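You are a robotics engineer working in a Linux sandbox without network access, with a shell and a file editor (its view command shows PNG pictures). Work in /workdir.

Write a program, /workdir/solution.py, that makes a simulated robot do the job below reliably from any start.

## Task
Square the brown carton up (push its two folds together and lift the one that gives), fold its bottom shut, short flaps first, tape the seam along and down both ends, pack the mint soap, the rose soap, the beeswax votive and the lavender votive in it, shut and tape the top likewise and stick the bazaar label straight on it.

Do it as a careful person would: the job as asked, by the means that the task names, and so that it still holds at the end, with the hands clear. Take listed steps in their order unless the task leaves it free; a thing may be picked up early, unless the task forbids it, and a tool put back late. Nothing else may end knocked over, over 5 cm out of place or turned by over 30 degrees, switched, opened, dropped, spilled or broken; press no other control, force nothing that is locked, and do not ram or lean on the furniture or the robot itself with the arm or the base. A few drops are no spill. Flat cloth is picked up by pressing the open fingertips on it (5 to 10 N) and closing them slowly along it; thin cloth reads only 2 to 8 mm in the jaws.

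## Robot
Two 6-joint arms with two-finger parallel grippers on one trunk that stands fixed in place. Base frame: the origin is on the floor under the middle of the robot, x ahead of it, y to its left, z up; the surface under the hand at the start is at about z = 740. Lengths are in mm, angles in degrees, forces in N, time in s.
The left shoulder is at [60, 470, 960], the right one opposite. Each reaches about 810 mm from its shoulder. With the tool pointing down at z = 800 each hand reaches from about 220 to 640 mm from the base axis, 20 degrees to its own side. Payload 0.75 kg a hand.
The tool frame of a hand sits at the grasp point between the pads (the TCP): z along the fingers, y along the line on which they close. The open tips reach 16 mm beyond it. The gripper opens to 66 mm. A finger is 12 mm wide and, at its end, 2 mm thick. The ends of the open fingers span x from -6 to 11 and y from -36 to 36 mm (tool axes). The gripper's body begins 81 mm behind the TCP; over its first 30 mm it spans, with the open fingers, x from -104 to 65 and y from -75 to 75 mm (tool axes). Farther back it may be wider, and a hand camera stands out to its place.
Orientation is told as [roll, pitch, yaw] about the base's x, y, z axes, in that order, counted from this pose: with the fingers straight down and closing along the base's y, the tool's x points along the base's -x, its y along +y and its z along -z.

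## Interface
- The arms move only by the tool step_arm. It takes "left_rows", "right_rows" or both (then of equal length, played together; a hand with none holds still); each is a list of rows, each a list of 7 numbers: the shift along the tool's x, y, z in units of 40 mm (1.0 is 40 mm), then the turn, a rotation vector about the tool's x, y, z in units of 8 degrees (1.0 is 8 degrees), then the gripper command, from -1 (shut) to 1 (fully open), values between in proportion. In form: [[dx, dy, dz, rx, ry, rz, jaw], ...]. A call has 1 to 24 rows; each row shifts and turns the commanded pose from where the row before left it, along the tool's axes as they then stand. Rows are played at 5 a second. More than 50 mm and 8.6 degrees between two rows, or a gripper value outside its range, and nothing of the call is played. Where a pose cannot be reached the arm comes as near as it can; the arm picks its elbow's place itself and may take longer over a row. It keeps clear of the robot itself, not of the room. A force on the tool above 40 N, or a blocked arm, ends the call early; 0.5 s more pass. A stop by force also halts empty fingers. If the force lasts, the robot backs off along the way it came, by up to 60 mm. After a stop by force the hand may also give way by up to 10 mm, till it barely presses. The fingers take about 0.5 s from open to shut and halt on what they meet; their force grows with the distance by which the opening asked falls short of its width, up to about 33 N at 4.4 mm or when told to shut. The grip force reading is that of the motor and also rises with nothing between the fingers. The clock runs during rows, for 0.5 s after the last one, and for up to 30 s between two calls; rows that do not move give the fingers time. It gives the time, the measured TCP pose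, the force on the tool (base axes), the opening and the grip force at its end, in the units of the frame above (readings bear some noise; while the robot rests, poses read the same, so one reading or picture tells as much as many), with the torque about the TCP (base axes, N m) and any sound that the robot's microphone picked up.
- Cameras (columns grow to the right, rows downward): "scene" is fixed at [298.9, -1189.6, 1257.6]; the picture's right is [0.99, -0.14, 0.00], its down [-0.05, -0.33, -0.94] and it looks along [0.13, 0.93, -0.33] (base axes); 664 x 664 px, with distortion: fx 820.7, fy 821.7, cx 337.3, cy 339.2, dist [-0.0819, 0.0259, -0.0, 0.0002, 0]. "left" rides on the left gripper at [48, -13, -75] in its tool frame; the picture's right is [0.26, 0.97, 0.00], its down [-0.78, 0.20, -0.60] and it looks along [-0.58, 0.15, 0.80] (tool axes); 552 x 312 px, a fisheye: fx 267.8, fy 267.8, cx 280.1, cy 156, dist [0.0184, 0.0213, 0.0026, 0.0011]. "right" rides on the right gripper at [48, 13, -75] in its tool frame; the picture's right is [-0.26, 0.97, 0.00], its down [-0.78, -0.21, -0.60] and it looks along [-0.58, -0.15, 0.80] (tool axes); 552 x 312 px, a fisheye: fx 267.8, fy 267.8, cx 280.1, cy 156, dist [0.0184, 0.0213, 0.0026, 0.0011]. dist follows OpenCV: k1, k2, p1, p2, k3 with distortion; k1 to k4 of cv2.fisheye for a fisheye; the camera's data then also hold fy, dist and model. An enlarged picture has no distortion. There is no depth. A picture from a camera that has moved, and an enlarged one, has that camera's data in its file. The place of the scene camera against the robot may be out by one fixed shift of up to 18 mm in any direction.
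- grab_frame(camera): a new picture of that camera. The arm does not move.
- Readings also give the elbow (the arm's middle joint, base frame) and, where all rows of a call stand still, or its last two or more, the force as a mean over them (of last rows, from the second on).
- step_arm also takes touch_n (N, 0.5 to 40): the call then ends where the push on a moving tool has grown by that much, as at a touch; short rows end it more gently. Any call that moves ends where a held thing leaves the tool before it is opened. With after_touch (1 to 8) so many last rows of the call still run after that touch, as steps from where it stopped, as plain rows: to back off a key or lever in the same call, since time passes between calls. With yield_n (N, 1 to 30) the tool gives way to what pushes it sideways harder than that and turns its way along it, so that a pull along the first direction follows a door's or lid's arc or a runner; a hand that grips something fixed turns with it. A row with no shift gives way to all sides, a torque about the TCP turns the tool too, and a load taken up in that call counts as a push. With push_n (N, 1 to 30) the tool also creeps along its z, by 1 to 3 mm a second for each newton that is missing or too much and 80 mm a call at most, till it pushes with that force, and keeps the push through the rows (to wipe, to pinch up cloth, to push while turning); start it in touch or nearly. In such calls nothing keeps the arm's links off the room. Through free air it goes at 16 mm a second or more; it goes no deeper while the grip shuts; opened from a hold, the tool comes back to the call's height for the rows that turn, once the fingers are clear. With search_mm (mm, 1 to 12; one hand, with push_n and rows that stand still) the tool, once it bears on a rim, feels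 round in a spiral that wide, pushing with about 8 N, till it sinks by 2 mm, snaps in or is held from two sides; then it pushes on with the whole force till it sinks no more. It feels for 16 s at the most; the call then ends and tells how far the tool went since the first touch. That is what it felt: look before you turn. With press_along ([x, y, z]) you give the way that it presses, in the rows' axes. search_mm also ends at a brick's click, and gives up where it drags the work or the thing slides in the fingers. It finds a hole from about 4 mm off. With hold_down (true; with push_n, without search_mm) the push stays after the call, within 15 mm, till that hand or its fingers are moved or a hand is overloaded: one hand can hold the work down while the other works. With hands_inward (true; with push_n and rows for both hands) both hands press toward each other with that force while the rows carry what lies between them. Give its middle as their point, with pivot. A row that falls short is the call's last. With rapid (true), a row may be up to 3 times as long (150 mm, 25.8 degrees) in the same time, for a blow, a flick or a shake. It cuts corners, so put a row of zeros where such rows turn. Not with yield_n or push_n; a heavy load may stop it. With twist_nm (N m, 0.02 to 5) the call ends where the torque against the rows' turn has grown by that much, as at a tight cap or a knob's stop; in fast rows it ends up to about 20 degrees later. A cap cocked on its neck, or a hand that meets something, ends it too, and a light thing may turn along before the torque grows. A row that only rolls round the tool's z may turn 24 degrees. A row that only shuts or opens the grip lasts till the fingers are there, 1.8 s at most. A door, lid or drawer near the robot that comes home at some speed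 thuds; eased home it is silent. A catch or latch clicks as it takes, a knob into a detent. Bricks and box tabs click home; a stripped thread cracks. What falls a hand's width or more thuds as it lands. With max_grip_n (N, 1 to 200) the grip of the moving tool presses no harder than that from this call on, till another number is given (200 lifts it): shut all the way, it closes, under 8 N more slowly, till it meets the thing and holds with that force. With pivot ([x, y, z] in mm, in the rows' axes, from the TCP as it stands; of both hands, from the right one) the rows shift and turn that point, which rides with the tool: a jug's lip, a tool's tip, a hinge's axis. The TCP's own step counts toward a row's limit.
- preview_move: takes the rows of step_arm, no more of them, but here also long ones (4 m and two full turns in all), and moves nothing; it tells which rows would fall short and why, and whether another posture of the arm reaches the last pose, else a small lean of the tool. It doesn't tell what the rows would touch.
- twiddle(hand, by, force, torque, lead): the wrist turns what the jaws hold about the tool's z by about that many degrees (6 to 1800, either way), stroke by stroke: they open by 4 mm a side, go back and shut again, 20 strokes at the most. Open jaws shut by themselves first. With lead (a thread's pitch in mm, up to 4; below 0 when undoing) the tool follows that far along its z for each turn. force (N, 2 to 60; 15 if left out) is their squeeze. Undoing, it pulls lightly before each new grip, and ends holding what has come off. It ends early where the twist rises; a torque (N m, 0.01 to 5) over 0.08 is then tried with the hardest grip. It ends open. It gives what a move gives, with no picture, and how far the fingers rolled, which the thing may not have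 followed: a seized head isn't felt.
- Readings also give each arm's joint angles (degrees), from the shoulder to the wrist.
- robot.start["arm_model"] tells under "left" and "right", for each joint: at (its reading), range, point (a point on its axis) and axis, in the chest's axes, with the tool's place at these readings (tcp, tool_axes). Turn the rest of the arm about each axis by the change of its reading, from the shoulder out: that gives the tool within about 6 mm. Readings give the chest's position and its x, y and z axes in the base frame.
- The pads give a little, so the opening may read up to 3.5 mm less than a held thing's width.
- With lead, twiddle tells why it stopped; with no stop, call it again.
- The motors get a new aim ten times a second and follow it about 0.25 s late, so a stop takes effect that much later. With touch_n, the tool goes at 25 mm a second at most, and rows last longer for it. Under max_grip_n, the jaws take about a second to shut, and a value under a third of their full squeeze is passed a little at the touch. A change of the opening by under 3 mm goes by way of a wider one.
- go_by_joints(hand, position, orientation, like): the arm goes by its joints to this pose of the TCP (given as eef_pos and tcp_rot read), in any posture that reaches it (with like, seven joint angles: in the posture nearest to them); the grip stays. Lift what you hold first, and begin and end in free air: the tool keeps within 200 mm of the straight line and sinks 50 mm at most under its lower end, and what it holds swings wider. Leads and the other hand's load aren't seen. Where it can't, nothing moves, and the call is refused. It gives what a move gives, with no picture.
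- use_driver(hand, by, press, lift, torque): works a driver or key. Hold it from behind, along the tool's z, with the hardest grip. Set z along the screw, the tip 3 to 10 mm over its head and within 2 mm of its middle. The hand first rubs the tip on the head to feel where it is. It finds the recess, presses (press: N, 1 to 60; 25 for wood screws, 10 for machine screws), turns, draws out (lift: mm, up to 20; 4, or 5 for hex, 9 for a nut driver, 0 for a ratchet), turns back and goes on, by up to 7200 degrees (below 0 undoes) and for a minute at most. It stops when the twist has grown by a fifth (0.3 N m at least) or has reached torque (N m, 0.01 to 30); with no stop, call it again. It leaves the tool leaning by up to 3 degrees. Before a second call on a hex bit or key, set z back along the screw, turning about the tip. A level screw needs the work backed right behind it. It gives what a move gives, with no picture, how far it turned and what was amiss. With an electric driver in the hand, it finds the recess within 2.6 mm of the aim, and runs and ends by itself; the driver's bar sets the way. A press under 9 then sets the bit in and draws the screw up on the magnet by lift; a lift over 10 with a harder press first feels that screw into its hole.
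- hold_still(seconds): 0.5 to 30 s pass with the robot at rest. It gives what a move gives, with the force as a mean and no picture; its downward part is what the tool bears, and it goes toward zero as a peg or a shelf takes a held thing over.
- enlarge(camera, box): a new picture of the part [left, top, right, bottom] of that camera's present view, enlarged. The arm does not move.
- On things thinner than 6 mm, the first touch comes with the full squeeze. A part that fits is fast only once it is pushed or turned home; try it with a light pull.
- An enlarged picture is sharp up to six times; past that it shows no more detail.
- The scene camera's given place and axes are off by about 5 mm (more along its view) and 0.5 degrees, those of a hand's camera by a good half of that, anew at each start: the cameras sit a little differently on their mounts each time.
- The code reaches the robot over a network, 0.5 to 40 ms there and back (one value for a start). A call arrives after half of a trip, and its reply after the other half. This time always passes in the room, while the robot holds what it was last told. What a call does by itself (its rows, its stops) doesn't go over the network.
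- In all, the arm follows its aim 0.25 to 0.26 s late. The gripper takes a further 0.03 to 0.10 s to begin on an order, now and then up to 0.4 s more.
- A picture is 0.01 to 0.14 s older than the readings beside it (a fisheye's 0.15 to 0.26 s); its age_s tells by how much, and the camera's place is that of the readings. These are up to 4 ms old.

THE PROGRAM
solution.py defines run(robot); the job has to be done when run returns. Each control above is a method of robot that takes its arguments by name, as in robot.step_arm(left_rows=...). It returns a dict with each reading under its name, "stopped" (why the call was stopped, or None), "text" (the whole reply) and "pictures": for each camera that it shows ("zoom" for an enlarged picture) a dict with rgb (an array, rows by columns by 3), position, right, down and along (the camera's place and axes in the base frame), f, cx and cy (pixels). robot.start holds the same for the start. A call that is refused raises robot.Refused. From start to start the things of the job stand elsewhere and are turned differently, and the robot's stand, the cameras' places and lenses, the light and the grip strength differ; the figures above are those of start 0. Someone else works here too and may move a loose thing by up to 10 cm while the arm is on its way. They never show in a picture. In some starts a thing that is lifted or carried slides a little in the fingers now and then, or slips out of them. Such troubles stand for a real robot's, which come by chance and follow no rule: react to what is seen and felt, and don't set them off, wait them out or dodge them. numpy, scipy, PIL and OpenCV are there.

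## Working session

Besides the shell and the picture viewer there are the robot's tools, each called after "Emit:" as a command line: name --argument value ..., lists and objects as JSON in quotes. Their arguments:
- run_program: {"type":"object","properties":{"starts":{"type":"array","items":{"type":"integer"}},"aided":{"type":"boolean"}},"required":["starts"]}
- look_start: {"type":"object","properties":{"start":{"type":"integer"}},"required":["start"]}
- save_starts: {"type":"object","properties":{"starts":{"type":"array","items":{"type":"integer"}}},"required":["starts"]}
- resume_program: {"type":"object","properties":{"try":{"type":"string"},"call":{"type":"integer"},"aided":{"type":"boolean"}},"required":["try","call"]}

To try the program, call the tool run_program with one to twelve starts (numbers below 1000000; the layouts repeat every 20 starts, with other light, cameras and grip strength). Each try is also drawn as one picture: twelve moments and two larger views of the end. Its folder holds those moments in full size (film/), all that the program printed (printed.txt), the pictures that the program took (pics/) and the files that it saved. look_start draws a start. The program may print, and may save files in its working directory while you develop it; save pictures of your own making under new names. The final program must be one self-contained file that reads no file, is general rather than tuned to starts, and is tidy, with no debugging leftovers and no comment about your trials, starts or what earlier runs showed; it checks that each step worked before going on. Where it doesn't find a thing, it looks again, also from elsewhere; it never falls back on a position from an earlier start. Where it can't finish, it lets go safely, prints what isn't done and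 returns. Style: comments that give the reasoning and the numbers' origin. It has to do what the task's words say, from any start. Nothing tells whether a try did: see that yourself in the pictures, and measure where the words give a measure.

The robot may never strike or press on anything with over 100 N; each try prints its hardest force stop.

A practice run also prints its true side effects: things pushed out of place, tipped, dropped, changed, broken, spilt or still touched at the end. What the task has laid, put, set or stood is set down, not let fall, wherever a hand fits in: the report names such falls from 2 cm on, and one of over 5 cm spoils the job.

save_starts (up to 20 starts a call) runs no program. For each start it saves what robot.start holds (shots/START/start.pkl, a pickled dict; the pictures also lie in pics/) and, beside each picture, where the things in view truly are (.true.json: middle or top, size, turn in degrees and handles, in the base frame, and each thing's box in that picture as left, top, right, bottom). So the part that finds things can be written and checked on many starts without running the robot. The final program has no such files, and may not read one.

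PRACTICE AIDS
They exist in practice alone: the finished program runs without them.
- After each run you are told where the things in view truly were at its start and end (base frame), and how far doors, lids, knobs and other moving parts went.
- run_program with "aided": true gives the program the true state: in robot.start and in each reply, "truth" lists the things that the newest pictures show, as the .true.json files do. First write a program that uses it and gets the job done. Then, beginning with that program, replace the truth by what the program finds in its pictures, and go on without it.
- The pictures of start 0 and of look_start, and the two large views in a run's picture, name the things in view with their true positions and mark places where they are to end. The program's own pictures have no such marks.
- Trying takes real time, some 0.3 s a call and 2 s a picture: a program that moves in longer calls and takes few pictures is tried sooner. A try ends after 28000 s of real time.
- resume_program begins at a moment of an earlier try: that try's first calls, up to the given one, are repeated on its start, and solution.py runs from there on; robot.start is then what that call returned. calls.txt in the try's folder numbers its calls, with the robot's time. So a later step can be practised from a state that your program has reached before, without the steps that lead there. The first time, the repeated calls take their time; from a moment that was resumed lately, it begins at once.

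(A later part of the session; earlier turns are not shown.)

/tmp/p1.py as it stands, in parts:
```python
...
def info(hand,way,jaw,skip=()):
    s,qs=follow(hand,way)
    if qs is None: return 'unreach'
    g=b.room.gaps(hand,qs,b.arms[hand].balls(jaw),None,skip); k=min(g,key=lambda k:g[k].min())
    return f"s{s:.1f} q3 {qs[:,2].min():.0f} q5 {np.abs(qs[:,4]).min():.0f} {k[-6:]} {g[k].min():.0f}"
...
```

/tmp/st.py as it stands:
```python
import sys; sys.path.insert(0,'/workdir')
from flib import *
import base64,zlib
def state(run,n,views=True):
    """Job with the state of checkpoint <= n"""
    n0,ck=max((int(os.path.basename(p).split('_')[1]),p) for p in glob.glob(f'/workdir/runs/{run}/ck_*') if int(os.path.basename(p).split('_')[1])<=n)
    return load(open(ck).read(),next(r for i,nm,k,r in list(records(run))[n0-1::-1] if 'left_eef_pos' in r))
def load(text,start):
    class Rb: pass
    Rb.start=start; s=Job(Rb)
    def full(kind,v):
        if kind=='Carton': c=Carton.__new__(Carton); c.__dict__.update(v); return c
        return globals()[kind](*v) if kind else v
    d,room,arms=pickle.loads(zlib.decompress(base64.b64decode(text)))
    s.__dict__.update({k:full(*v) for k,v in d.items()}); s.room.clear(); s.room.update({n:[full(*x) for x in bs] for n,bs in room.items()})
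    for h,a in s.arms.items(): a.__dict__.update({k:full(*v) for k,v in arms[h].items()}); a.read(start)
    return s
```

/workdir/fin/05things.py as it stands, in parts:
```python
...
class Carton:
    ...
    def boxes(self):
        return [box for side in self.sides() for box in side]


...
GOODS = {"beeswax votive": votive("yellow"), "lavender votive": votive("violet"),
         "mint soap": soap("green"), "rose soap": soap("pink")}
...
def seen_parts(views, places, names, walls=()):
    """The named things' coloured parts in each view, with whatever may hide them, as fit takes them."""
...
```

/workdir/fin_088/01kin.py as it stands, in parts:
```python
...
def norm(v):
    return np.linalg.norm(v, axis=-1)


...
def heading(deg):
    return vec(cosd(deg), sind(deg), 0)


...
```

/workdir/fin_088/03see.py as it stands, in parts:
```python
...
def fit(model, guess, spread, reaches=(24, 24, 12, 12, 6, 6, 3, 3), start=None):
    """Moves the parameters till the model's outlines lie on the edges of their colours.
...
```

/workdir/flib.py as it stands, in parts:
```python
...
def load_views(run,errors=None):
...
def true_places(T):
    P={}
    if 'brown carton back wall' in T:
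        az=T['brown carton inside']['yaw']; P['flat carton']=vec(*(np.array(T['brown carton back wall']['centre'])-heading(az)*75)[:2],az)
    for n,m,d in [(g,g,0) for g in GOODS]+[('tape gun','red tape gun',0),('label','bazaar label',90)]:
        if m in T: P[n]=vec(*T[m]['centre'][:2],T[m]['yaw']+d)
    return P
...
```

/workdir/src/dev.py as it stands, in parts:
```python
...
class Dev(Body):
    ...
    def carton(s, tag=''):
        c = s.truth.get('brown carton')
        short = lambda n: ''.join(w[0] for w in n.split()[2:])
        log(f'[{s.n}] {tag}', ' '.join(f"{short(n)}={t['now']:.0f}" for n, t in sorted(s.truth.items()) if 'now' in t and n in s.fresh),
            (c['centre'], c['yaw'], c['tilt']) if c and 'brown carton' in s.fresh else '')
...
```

```bash
cd /tmp && cat > g12.py <<'E'
from st import *
for run in sys.argv[1:]:
    run,lo,hi=run.split(':'); n0=int(glob.glob(f'/workdir/runs/{run}/ck_*_0.txt')[0].split('_')[-2]); s=state(run,max(n0,int(lo)))
    for v in load_views(run):
        if not int(lo)<=v.info['n']<=int(hi) or v.info['n']<=n0: continue
        P=true_places(v.info['truth']); walls=s.carton.boxes() if s.carton else []
        for name in('mint soap','rose soap'):
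            if name not in v.info['fresh'] or v.info['truth'][name]['centre'][2]>756 or norm(P[name][:2]-v.p[:2])>150: continue
            pl={**s.places,**{k:P[k] for k in GOODS if k in P}}
            F=[fit(lambda x: seen_parts([v],{**pl,name:x},[name],walls),P[name]+heading(P[name][2]+90)*d,(20,20,15),(16,10,6,4,3)) for d in(0,49,-49)]
            print(run[4:],v.info['n'],v.hand[0],name[:4],' | '.join(f'{norm((f.x-P[name])[:2]):.0f} s{f.share:.2f} n{f.count} d{max(f.doubt[:2]):.1f}' for f in F))
E
python3 g12.py 089_start1:0:99 089_start21:0:99 089_start17:0:99 089_start37:0:99 089_start6:0:99 088_start13:530:700 088_start6:44:500 2>&1 | tail -50
```

```text
start1 50 r rose 8 s0.52 n28 d0.3 | 43 s0.68 n19 d0.8 | 50 s0.52 n36 d0.5
start1 55 r rose 6 s0.61 n43 d0.3 | 44 s0.44 n21 d0.9 | 60 s0.24 n11 d1.4
start1 59 r rose 9 s0.55 n28 d0.3 | 42 s0.78 n21 d0.8 | 52 s0.43 n30 d0.5
start1 64 r rose 6 s0.83 n57 d0.3 | 45 s0.47 n23 d1.1 | 61 s0.30 n14 d1.5
start21 50 r rose 8 s0.90 n43 d0.3 | 46 s0.82 n18 d0.7 | 52 s0.41 n28 d0.6
start21 72 r rose 5 s0.46 n19 d0.3 | 54 s0.88 n14 d0.6 | 48 s0.28 n19 d0.7
start17 50 r mint 2 s1.00 n51 d0.3 | 48 s0.54 n22 d0.8 | 51 s0.30 n16 d2.4
start17 65 r mint 4 s0.60 n24 d0.6 | 47 s0.84 n21 d0.6 | 52 s0.09 n5 d2.7
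start37 48 r mint 5 s1.00 n44 d0.4 | 48 s0.71 n20 d0.8 | 52 s0.33 n15 d2.4
start37 68 r mint 6 s0.93 n25 d0.8 | 49 s0.00 n0 d20.0 | 45 s0.30 n13 d2.0
start6 49 r mint 2 s0.86 n43 d0.3 | 47 s0.27 n15 d2.0 | 49 s0.88 n23 d0.7
start6 73 r mint 4 s0.81 n39 d0.3 | 54 s0.12 n6 d3.3 | 45 s0.83 n19 d0.5
start13 530 l mint 0 s0.00 n0 d20.0 | 49 s0.00 n0 d20.0 | 49 s0.00 n0 d20.0
start13 530 l rose 0 s0.00 n0 d20.0 | 57 s0.06 n1 d18.0 | 49 s0.00 n0 d20.0
start13 535 l mint 3 s0.96 n43 d0.3 | 49 s0.20 n12 d1.0 | 48 s1.00 n21 d0.6
start13 551 l mint 1 s0.51 n22 d0.3 | 52 s0.12 n7 d1.0 | 48 s0.89 n16 d0.6
start13 558 r mint 4 s0.97 n28 d0.6 | 49 s0.49 n28 d0.5 | 49 s0.00 n0 d20.0
start13 561 r mint 3 s0.83 n19 d0.6 | 48 s0.50 n19 d0.6 | 49 s0.00 n0 d20.0
start13 567 l mint 4 s0.95 n39 d0.6 | 50 s0.62 n16 d1.2 | 50 s0.40 n16 d1.5
start13 573 r mint 4 s0.83 n19 d0.6 | 48 s0.45 n19 d0.6 | 49 s0.00 n0 d20.0
start13 579 l mint 4 s0.98 n42 d0.6 | 51 s0.63 n17 d1.2 | 49 s0.39 n15 d1.4
start13 585 r mint 4 s0.83 n19 d0.6 | 48 s0.49 n19 d0.6 | 49 s0.00 n0 d20.0
start13 591 l mint 4 s0.95 n41 d0.6 | 50 s0.63 n17 d1.2 | 50 s0.38 n15 d1.3
start13 599 l mint 0 s0.00 n0 d20.0 | 49 s0.00 n0 d20.0 | 49 s0.00 n0 d20.0
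start13 616 l mint 3 s0.72 n42 d0.4 | 47 s0.32 n15 d0.9 | 50 s0.19 n9 d2.9
start13 616 l rose 0 s0.00 n0 d20.0 | 57 s0.10 n2 d18.0 | 49 s0.00 n0 d20.0
start13 621 l mint 3 s0.83 n38 d0.2 | 49 s0.91 n20 d0.6 | 49 s0.20 n12 d2.7
start13 621 l rose 0 s0.00 n0 d20.0 | 49 s0.00 n0 d20.0 | 49 s0.00 n0 d20.0
start13 639 l mint 6 s0.54 n26 d0.3 | 44 s0.91 n21 d0.5 | 57 s0.11 n7 d2.7
start13 639 l rose 14 s0.43 n15 d0.8 | 44 s0.27 n16 d0.8 | 51 s0.44 n4 d17.9
start13 642 l rose 4 s0.77 n36 d0.3 | 50 s0.26 n17 d0.8 | 49 s0.82 n18 d0.6
start13 656 l mint 7 s0.62 n39 d0.3 | 42 s0.67 n20 d1.0 | 54 s0.24 n11 d2.4
start13 656 l rose 4 s0.51 n26 d0.2 | 52 s0.23 n17 d0.7 | 49 s0.84 n21 d0.4
start13 663 r mint 9 s0.69 n31 d0.5 | 49 s0.31 n17 d1.5 | 53 s0.55 n35 d0.8
start13 663 r rose 6 s0.53 n25 d0.3 | 46 s0.77 n17 d0.6 | 54 s0.15 n7 d2.8
start6 47 l mint 4 s0.85 n44 d0.3 | 49 s0.31 n22 d0.8 | 48 s0.91 n20 d0.6
start6 59 l mint 1 s0.86 n38 d0.2 | 47 s0.34 n23 d0.7 | 50 s0.95 n18 d0.6
start6 59 l rose 2 s0.71 n10 d1.9 | 49 s0.33 n8 d1.9 | 49 s0.33 n1 d19.9
start6 69 l mint 0 s0.00 n0 d20.0 | 49 s0.00 n0 d20.0 | 49 s0.00 n0 d20.0
start6 420 r mint 3 s0.84 n41 d0.3 | 46 s0.88 n21 d0.6 | 53 s0.12 n6 d2.8
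start6 448 l rose 3 s0.81 n38 d0.3 | 48 s0.87 n20 d0.6 | 49 s0.15 n8 d2.2
start6 466 l rose 1 s0.71 n24 d0.4 | 49 s0.89 n8 d2.5 | 50 s0.28 n19 d0.8
start6 473 r rose 3 s0.80 n39 d0.3 | 51 s0.13 n7 d2.9 | 46 s0.83 n19 d0.7
```

```bash
cd /workdir && wc -l fin/*.py
```

```text
   160 fin/01kin.py
    98 fin/02room.py
   267 fin/03see.py
   301 fin/04arm.py
   166 fin/05things.py
   184 fin/06find.py
   187 fin/07goods.py
   269 fin/08open.py
   220 fin/09flaps.py
   246 fin/10tape.py
    98 fin/11pack.py
   123 fin/12label.py
    76 fin/13job.py
  2395 total
```

```bash
cd /workdir && cat fin/06find.py && cat /tmp/g12.py
```

```text
# ---------------------------------------------------------------- finding things

# Looks at the table as (x, y, azimuth, lean, roll). Each arm's set turns every joint widely, to show its error.
SURVEY = {"left": [(470, 60, -100, 75, 180), (440, -100, -60, 30, 90), (470, 60, -80, 45, -90),
                   (450, -300, -80, 45, -90), (470, 60, 0, 60, 180), (470, 60, 60, 30, 90)],
          "right": [(450, -300, 60, 75, 180), (450, -300, 120, 15, 0), (470, 60, 140, 45, 90),
                    (440, -100, 80, 45, 90), (450, -300, 0, 45, 180), (450, -300, -100, 30, -90)]}
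PARK = {"left": Row(vec(320, 240, 1090), aim(-70, 22)), "right": Row(vec(310, -450, 1050), aim(40, 8))}
# Where to look for a thing that is not where it was.
SWEEP = [("left", 420, 100), ("right", 450, -200), ("right", 520, -500), ("left", 580, 100), ("right", 600, -150)]


def camera_axis(hand):
    return vec(-0.58, 0.15 * SIDE[hand], 0.8)


def looking(hand, target, R, distance):
    """The pose in which a hand's camera has the target in the middle of its picture."""
    return Row(target - R @ (vec(48, -13 * SIDE[hand], -75) + camera_axis(hand) * distance), R, OPEN)


def sound(found):
    """Whether a fit may be trusted: a right one has 55 to 100 % of its outline on edges, a wrong one under 35."""
    return found.share > 0.45 and found.count >= 12


class Finder(Body):
    """Knows where the loose things and the carton are, and keeps the room up to date with them."""

    def __init__(self, robot):
        super().__init__(robot)
        self.places, self.carton, self.edges = {}, None, None
        # The leaflet stands beyond the things, 700 or more ahead, and leans back by over 20 degrees.
        self.room["leaflet"] = moved([block((200, 0, 200), 0, (400, 600, 500))], vec(695, 0, TABLE_Z), turn(Y, 20))

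    @property
    def spot(self):
        """Where both hands reach all round the carton, and far enough on the table to press on it."""
        return vec(max(400, self.edges[0] + 85), -195, 0)

    def parked(self, hand):
        return norm(self.arms[hand].p - PARK[hand].p) < 1

    def park(self, *hands):
        for hand in hands:
            if not self.parked(hand) and not self.arms[hand].busy:
                self.go(hand, PARK[hand])
                if self.arms[hand].jaw < OPEN:      # shut fingers fill half of the camera's picture
                    self.move(hand, Row(jaw=OPEN))

    def note(self, name, place):
        self.places[name] = place
        self.room[name] = at_place(KINDS[name].solid, place)

    def forget(self, name):
        del self.places[name], self.room[name]

    def note_carton(self, carton):
        self.carton = carton
        for k, (wall, flap, far_flap) in enumerate(carton.sides()):
            self.room[f"carton wall {k}"], self.room[f"carton flap {k}"] = [wall, far_flap], [flap]

    def survey(self):
        """Looks over the table from many postures, which finds the things and the arms' errors together."""
        self.room["unknown"] = [block((600, 0, 780), 0, (800, 1400, 80))]
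        views = [self.look(hand) for hand in SIDE]
        self.park(*SIDE)
        for hand, looks in SURVEY.items():
            views.append(self.look(hand))
            for x, y, *way in looks:
                self.go(hand, looking(hand, vec(x, y, TABLE_Z), aim(*way), 350))
                views.append(self.look(hand))
            self.park(hand)
        errors = {hand: arm.errors for hand, arm in self.arms.items()}
        # The big and the brightly coloured things show even in the blurred maps of the raw readings.
        for names, reaches in ((["flat carton", *GOODS], (36, 24, 16, 10)), (KINDS, (10, 6, 4, 3))):
            places, errors, share = calibrate(views, {name: seek(views, name)[1] for name in names}, errors, reaches)
            views = [view.corrected(errors[view.hand]) for view in views]
        if share < 0.6:
            raise Trouble("the pictures of the table do not agree with each other")
        for hand, arm in self.arms.items():
            arm.correct(errors[hand])
            arm.restart(*arm.sent)
        self.edges = table_edges(views)
        for name, place in places.items():
            self.note(name, place)
        for name in places:
            self.find(name, views)
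        del self.room["unknown"]

    def look_at(self, hand, target, distance=330.0, toward=None, slant=0.0):
        """A new view of a point, about slant from straight down and, if given, toward an azimuth."""
        options = []
        for az, lean, roll in product(range(-180, 180, 20), (0, 20, 40, 60), (0, 90, -90, 180)):
            R = aim(az, lean, roll)
            sight = R @ camera_axis(hand)
            wanted = aim(azimuth(sight) if toward is None else toward, slant)[:, 2]
            options.append(([looking(hand, target, R, distance)], -norm(sight - wanted) * 40))
        plan = self.choose(hand, options, OPEN, enough=30, other=self.other(hand))
        if plan is None:
            raise Trouble(f"the {hand} hand cannot look at {np.round(target)}")
        self.go(hand, plan.way[0], plan.qs[0])
        return self.look(hand)

    def refit(self, name, views):
        """Seeks a thing in these views: where it was, then near there, then anywhere."""
        walls = self.carton.boxes() if self.carton else []
        was = self.places[name]

        def fitted(guess):
            return fit(lambda x: seen_parts(views, {**self.places, name: x}, [name], walls), guess, (20, 20, 15), (16, 10, 6, 4, 3))

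        for near in (False, was, None):
            found = fitted(was if near is False else seek(views, name, near)[1])
            if is_soap(name):      # its two coloured ends look alike, and are 49 apart
                found = max(found, *(fitted(found.x + heading(found.x[2] + 90) * shift) for shift in (49, -49)),
                            key=lambda each: each.count * (each.share - 0.45))
            if sound(found) and max(found.doubt[:2]) < 3:
                self.note(name, found.x)
                return True
        return False

    def find(self, name, views=()):
        """Finds a thing anew, in those views if it shows there, else by looking about. Tells how far it has moved."""
        was = self.places[name]
        if not (views and self.refit(name, views)):
            for hand, x, y in [("left" if was[1] > 0 else "right", *was[:2])] + SWEEP:
                hand = "right" if self.left.busy else hand
                self.park(*set(SIDE) - {hand})
                if self.refit(name, [self.look_at(hand, vec(x, y, TABLE_Z))]):
                    break
            else:
                raise Trouble(f"the {name} is not to be seen")
        change = self.places[name] - was
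        return norm(change[:2]) + abs(wrap(change[2], KINDS[name].period or 1))

    def fit_carton(self, views, make, guesses, spread):
        """The best fit of make(*numbers) to the views from the guesses, and from places round the first if need be."""
        screens = [box for name in self.places for box in self.room[name]]

        def model(x):
            c = make(*x)
            tape = [block(c.top + Z * 3, c.yaw, (LONG, 30, 1))] * bool(min(c.folds[[1, 3]]) > 78)      # it may hide the seam
            return [(view, colour, c.boxes(), screens + tape) for view in views for colour in ("card", "shade")]

        def fitted(guess):
            # The outer outline pulls the place in from afar; the inner edges are too many for that.
            rough = fit(lambda x: model(x)[::2], guess, np.r_[spread[:3], vec(*spread[3:]) / 2], (36, 24, 16)).x
            return fit(model, np.r_[rough[:3], guess[3:]], spread, (16, 12, 8, 6, 4, 3), rough)

        found = [fitted(guess) for guess in guesses]
        for distance, az in product((45, 90), range(0, 360, 60)):
            if max(each.share for each in found) < 0.68:
                found.append(fitted(np.r_[guesses[0][:2] + heading(az)[:2] * distance, guesses[0][2:]]))
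        best = max(found, key=lambda each: each.share).x
        found += [fitted(np.r_[best[:3], guess[3:]]) for guess, each in zip(guesses, found) if norm(each.x[:3] - best[:3]) > 4]
        # A flap seen edge on fits the outlines at a wrong fold too; the faces' brightness tells the two apart.
        centre = make(*best).top
        return max(found, key=lambda each: each.share - 3.5 * sum(mottle(view, make(*each.x).boxes(), centre) for view in views))

    def see_tube(self, make, guesses, spread, looks):
        """Takes one look after another till the carton fits; tells whether it does.

        A look is (hand, toward, slant), or just (hand,) for one from where that hand is.
        """
        views = [self.look("left")] if self.parked("left") else []
        for hand, *way in looks:
            views.append(self.look_at(hand, self.carton.p + Z * 40, 340, *way) if way else self.look(hand))
            found = self.fit_carton(views[-2:], make, guesses, spread)
            if found.share > 0.68 and found.count > 60 and max(found.doubt[:2]) < 2:
                self.note_carton(make(*found.x))
                return True
        return False

    def see_carton(self, *changes, looks=(("right", 40, 25), ("right", 80, 45), ("right", 0, 35))):
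        """Finds the standing carton anew. Each change, as {side: fold}, is one way that its flaps may stand now."""
        c = self.carton
        guesses = [np.r_[c.p[:2], c.yaw % 360, c.skew, [change.get(k, c.folds[k]) for k in range(8)]] for change in changes or [{}]]
        sway = 0.1 if c.folds[5] > 45 else 5      # it sways on its long far flaps while they are open
        if not self.see_tube(Carton.standing, guesses, (20, 20, 8, 5, 15, 15, 15, 15, 0.1, sway, 0.1, sway), looks):
            raise Trouble("the carton is not seen standing")
        return self.carton
from st import *
for run in sys.argv[1:]:
    run,lo,hi=run.split(':'); n0=int(glob.glob(f'/workdir/runs/{run}/ck_*_0.txt')[0].split('_')[-2]); s=state(run,max(n0,int(lo)))
    for v in load_views(run):
        if not int(lo)<=v.info['n']<=int(hi) or v.info['n']<=n0: continue
        P=true_places(v.info['truth']); walls=s.carton.boxes() if s.carton else []
        for name in('mint soap','rose soap'):
            if name not in v.info['fresh'] or v.info['truth'][name]['centre'][2]>756 or norm(P[name][:2]-v.p[:2])>150: continue
            pl={**s.places,**{k:P[k] for k in GOODS if k in P}}
            F=[fit(lambda x: seen_parts([v],{**pl,name:x},[name],walls),P[name]+heading(P[name][2]+90)*d,(20,20,15),(16,10,6,4,3)) for d in(0,49,-49)]
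            print(run[4:],v.info['n'],v.hand[0],name[:4],' | '.join(f'{norm((f.x-P[name])[:2]):.0f} s{f.share:.2f} n{f.count} d{max(f.doubt[:2]):.1f}' for f in F))
```

```bash
cd /workdir && cat fin/01kin.py fin/02room.py
```

```text
"""Makes up the brown carton, packs it, tapes it and labels it.

The hand cameras first measure the arms' own errors against the flat carton. From then on every step is
planned from a fresh look, done, and checked by sight, sound or feel before the next one begins.
Lengths are in mm, angles in degrees, forces in N.
"""
import copy
import math
import re
from collections import namedtuple
from itertools import product

import cv2
import numpy as np
from scipy.spatial.transform import Rotation


class Trouble(Exception):
    """A step that cannot go on; the message tells what was seen or felt."""


# ---------------------------------------------------------------- geometry

X, Y, Z = np.eye(3)
NIL = np.zeros(3)
DOWN = np.diag([-1.0, 1.0, -1.0])      # the tool's axes at roll = pitch = yaw = 0
SIDE = {"left": 1.0, "right": -1.0}


def vec(*values):
    return np.array(values, float)


def norm(v):
    return np.linalg.norm(v, axis=-1)


def unit(v):
    return v / norm(v)


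def sind(deg):
    return math.sin(math.radians(deg))


def cosd(deg):
    return math.cos(math.radians(deg))


def wrap(deg, period=360.0):
    return (deg + period / 2) % period - period / 2


def heading(deg):
    return vec(cosd(deg), sind(deg), 0)


def azimuth(v):
    return np.degrees(np.arctan2(v[..., 1], v[..., 0]))


def level(p, z):
    return vec(p[0], p[1], z)


def from_rotvec(v):
    return cv2.Rodrigues(np.radians(v))[0]


def rotvec(R):
    return np.degrees(Rotation.from_matrix(R).as_rotvec() if np.trace(R) < 0 else cv2.Rodrigues(R)[0].ravel())


def turn(axis, deg):
    """The rotation about a unit axis; a stack of them for an array of angles."""
    if np.isscalar(deg):
        return from_rotvec(axis * deg)
    x, y, z = axis
    K, a = np.array([[0, -z, y], [z, 0, -x], [-y, x, 0]]), np.radians(deg)[..., None, None]
    return np.eye(3) + np.sin(a) * K + (1 - np.cos(a)) * (K @ K)


def aim(az, lean, roll=0.0):
    """Tool axes with the fingers leaning from straight down toward azimuth az, then rolled.

    Unrolled, the jaws close level, with the small camera below and the big bracket on top.
    """
    return turn(Z, az) @ turn(Y, -lean) @ DOWN @ turn(Z, roll)


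def tcp(tip, R):
    """The tool's place when the middle of the fingertips is at tip."""
    return tip - R[:, 2] * 16


# ---------------------------------------------------------------- the arms' kinematics

# Link lengths and joint ranges as arm_model gives them; only the elbow ends sooner, where the wrist meets the shoulder.
UPPER, UPPER_BEND, FORE, HAND = math.hypot(60, 300), math.degrees(math.atan2(60, 300)), 300.0, 199.8
Q_LOW, Q_HIGH = vec(-175, -104, 2, -175, -105, -175), vec(175, 70, 166, 175, 126, 175)
FLANGE = turn(Y, -90) @ DOWN


def shoulder(hand):
    return vec(60, 470 * SIDE[hand], 960)


def chain(hand, q):
    """The elbow, the wrist, the six joint axes and the tool's axes, for one posture or a stack of them."""
    s, (q1, q2, q3, q4, q5, q6) = -SIDE[hand], np.transpose(q)
    R1 = turn(Z, s * q1)
    elbow = shoulder(hand) + R1 @ turn(Y, q2) @ vec(60, 0, 300)
    R3 = R1 @ turn(Y, q2 + q3 - 90)
    R5 = R3 @ turn(X, s * q4) @ turn(Y, q5)
    axes = s * R1 @ Z, R1 @ Y, R1 @ Y, s * R3 @ X, R5 @ Y, s * R5 @ X
    return elbow, elbow + R3 @ X * FORE, axes, R5 @ turn(X, s * q6) @ FLANGE


def tool_pose(hand, q):
    _, wrist, _, R = chain(hand, q)
    return wrist + R @ Z * HAND, R


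def postures(hand, p, R):
    """Joint angles (elbow up) for both ways of the wrist, for one pose or a stack; NaN out of reach."""
    s = -SIDE[hand]
    w = p - R @ Z * HAND - shoulder(hand)
    d = norm(w)
    d = np.where((60 < d) & (d < UPPER + FORE), d, np.nan)
    rise = np.degrees(np.arcsin(w @ Z / d))
    at_shoulder = np.degrees(np.arccos((UPPER ** 2 + d * d - FORE ** 2) / (2 * UPPER * d)))
    at_elbow = np.degrees(np.arccos((UPPER ** 2 + FORE ** 2 - d * d) / (2 * UPPER * FORE)))
    q1, q2, q3 = azimuth(w), 90 - rise - at_shoulder - UPPER_BEND, 180 - at_elbow + UPPER_BEND
    M = turn(Y, np.asarray(90 - q2 - q3)) @ turn(Z, -q1) @ R @ FLANGE.T
    q5 = np.degrees(np.arccos(np.clip(M[..., 0, 0], -1, 1)))
    q4, q6 = np.degrees([np.arctan2(M[..., 1, 0], -M[..., 2, 0]), np.arctan2(M[..., 0, 1], M[..., 0, 2])])
    return np.array([np.transpose([s * q1, q2, q3, s * q4, q5, s * q6]),
                     np.transpose([s * q1, q2, q3, s * wrap(q4 + 180), -q5, s * wrap(q6 + 180)])])


def nearest_posture(hand, p, R, like):
    found = [q for q in postures(hand, p, R) if np.all(q > Q_LOW + 1) and np.all(q < Q_HIGH - 1)]
    return min(found, key=lambda q: np.abs(q - like).sum(), default=None)


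def follow(hand, way):
    """(strain, postures) of the easier way of the wrist along straight legs; strain is inf if neither does."""
    places, axes = [way[0].p[None]], [way[0].R[None]]
    for a, b in zip(way, way[1:]):
        v = rotvec(a.R.T @ b.R)
        t = np.linspace(0, 1, math.ceil(max(norm(b.p - a.p) / 25, norm(v) / 8, 0.1)) + 1)[1:]
        places.append(a.p + (b.p - a.p) * t[:, None])
        axes.append(a.R @ turn(v / max(norm(v), 1e-9), norm(v) * t))
    best = (math.inf, None)
    for qs in postures(hand, np.concatenate(places), np.concatenate(axes)):
        if np.all((qs > Q_LOW + 6) & (qs < Q_HIGH - 6)) and np.all(np.abs(np.diff(qs, axis=0)) < 40):
            # A stretched elbow and a straight wrist are where the arm follows worst.
            strain = max((45 - qs[:, 2].min()) / 15, (28 - np.abs(qs[:, 4]).min()) / 15, 0.2 * (qs[0, 4] < 0))
            best = min(best, (strain, qs), key=lambda found: found[0])
    return best


# ---------------------------------------------------------------- keeping clear of things

Box = namedtuple("Box", "p R half round", defaults=(False,))      # a round one is a cylinder about its z
TABLE_Z = 740.0


def block(centre, yaw, size, is_round=False):
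    return Box(vec(*centre), turn(Z, yaw), vec(*size) / 2, is_round)


def moved(boxes, p, R):
    return [box._replace(p=p + R @ box.p, R=R @ box.R) for box in boxes]


def box_gaps(box, points):
    d = np.abs((points - box.p) @ box.R)
    if box.round:
        d = np.stack([norm(d[..., :2]), 0 * d[..., 0], d[..., 2]], -1)
    d = d - box.half
    return norm(np.maximum(d, 0)) + np.minimum(d.max(-1), 0)


def hand_balls(hand, jaw):
    """Balls (x, y, z, radius) in the tool's frame that cover the hand, as measured on enlarged pictures."""
    balls = [(48, -13 * SIDE[hand], -75, 18), (-55, 0, -128, 20), (-92, 9, -114, 21), (-92, -9, -114, 21),
             (0, 0, -130, 35), (0, 0, -165, 33), (0, 0, -200, 38)]
    for s in (-1, 1):
        y = jaw / 2
        balls += [(2, s * (y + 1), 10, 6), (2, s * (y + 4), -6, 11), (0, s * (y + 5), -72, 16)]
        for x in (-1, 1):
            balls += [(7 * x, s * (y + 10), -28, 12), (16 * x, s * (y + 13), -52, 14),
                      (18 * x, s * 20, -96, 18), (12 * x, s * 58, -96, 18)]
    return np.array(balls, float)


def arm_balls(hand, qs, carried):
    """Centres and radii of the balls round a forearm, its hand and what that carries, for a stack of postures."""
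    elbow, wrist, _, R = chain(hand, np.atleast_2d(qs))
    on_hand = (wrist + R @ Z * HAND)[:, None] + carried[:, :3] @ R.transpose(0, 2, 1)
    on_arm = elbow[:, None] + (wrist - elbow)[:, None] * np.arange(7)[:, None] / 7
    return np.concatenate([on_hand, on_arm], 1), np.concatenate([carried[:, 3], np.full(7, 36.0)])


class Room(dict):
    """The things to keep clear of, as lists of boxes by name."""

    def __init__(self):
        # The robot's own stand ends 172 ahead of its middle and is 833 high; the arms refuse to come within 10 of it.
        super().__init__(table=[block((600, 0, TABLE_Z - 200), 0, (2000, 3000, 400))],
                         stand=[block((-128, 0, 633), 0, (620, 1400, 420))])

    def gaps(self, hand, qs, carried, other=None, skip=()):
        """The least gap to each thing (and to the other arm's balls), for each posture."""
        points, radii = arm_balls(hand, qs, carried)
        found = {name: np.min([(box_gaps(box, points) - radii).min(1) for box in boxes], 0)
                 for name, boxes in self.items() if not name.startswith(tuple(skip))}
        if other is not None:
            found["other arm"] = (norm(points[:, :, None] - other[0]) - radii[:, None] - other[1]).min((1, 2))
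        return found

    def route(self, hand, start, goal, carried, other, margin=28.0):
        """Postures to pass through from start to goal with that margin, which dwindles only near the ends."""
        weight = vec(1, 1, 0.8, 0.3, 0.45, 0.25)      # about how far each joint moves the hand
        ends = np.array([start, goal])
        at_ends = np.array(list(self.gaps(hand, ends, carried, other).values()))
        end_points = arm_balls(hand, ends, carried)[0]

        def free(qs):
            gaps = np.array(list(self.gaps(hand, qs, carried, other).values()))
            away = norm(arm_balls(hand, qs, carried)[0][:, None] - end_points).max(-1)
            return np.all(gaps >= np.minimum(margin, (at_ends[:, None] - 3 + 0.15 * away).min(-1)), axis=0)

        def length(*qs):
            return sum(norm((b - a) * weight) for a, b in zip(qs, qs[1:]))

        def joined(a, b):
            return free(np.linspace(a, b, int(length(a, b) / 1.5) + 2)).all()

        if joined(start, goal):
            return [goal]
        rng = np.random.default_rng(0)
        for spread in (10, 20, 35):
            vias = start + (goal - start) * rng.uniform(-0.1, 1.1, (300, 1)).clip(0, 1)
            vias = np.clip(vias + rng.normal(0, spread, (300, 6)), Q_LOW + 8, Q_HIGH - 8)
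            vias = vias[vias[:, 2] > 30]
            firsts, lasts = [], []
            for q in sorted(vias[free(vias)], key=lambda via: length(start, via, goal))[:80]:
                reached, leads_on = joined(start, q), joined(q, goal)
                if reached and leads_on:
                    return [q, goal]
                firsts += [q] * int(reached)
                lasts += [q] * int(leads_on)
            for a, b in sorted(product(firsts, lasts), key=lambda pair: length(start, *pair, goal))[:80]:
                if joined(a, b):
                    return [a, b, goal]
        return None
```

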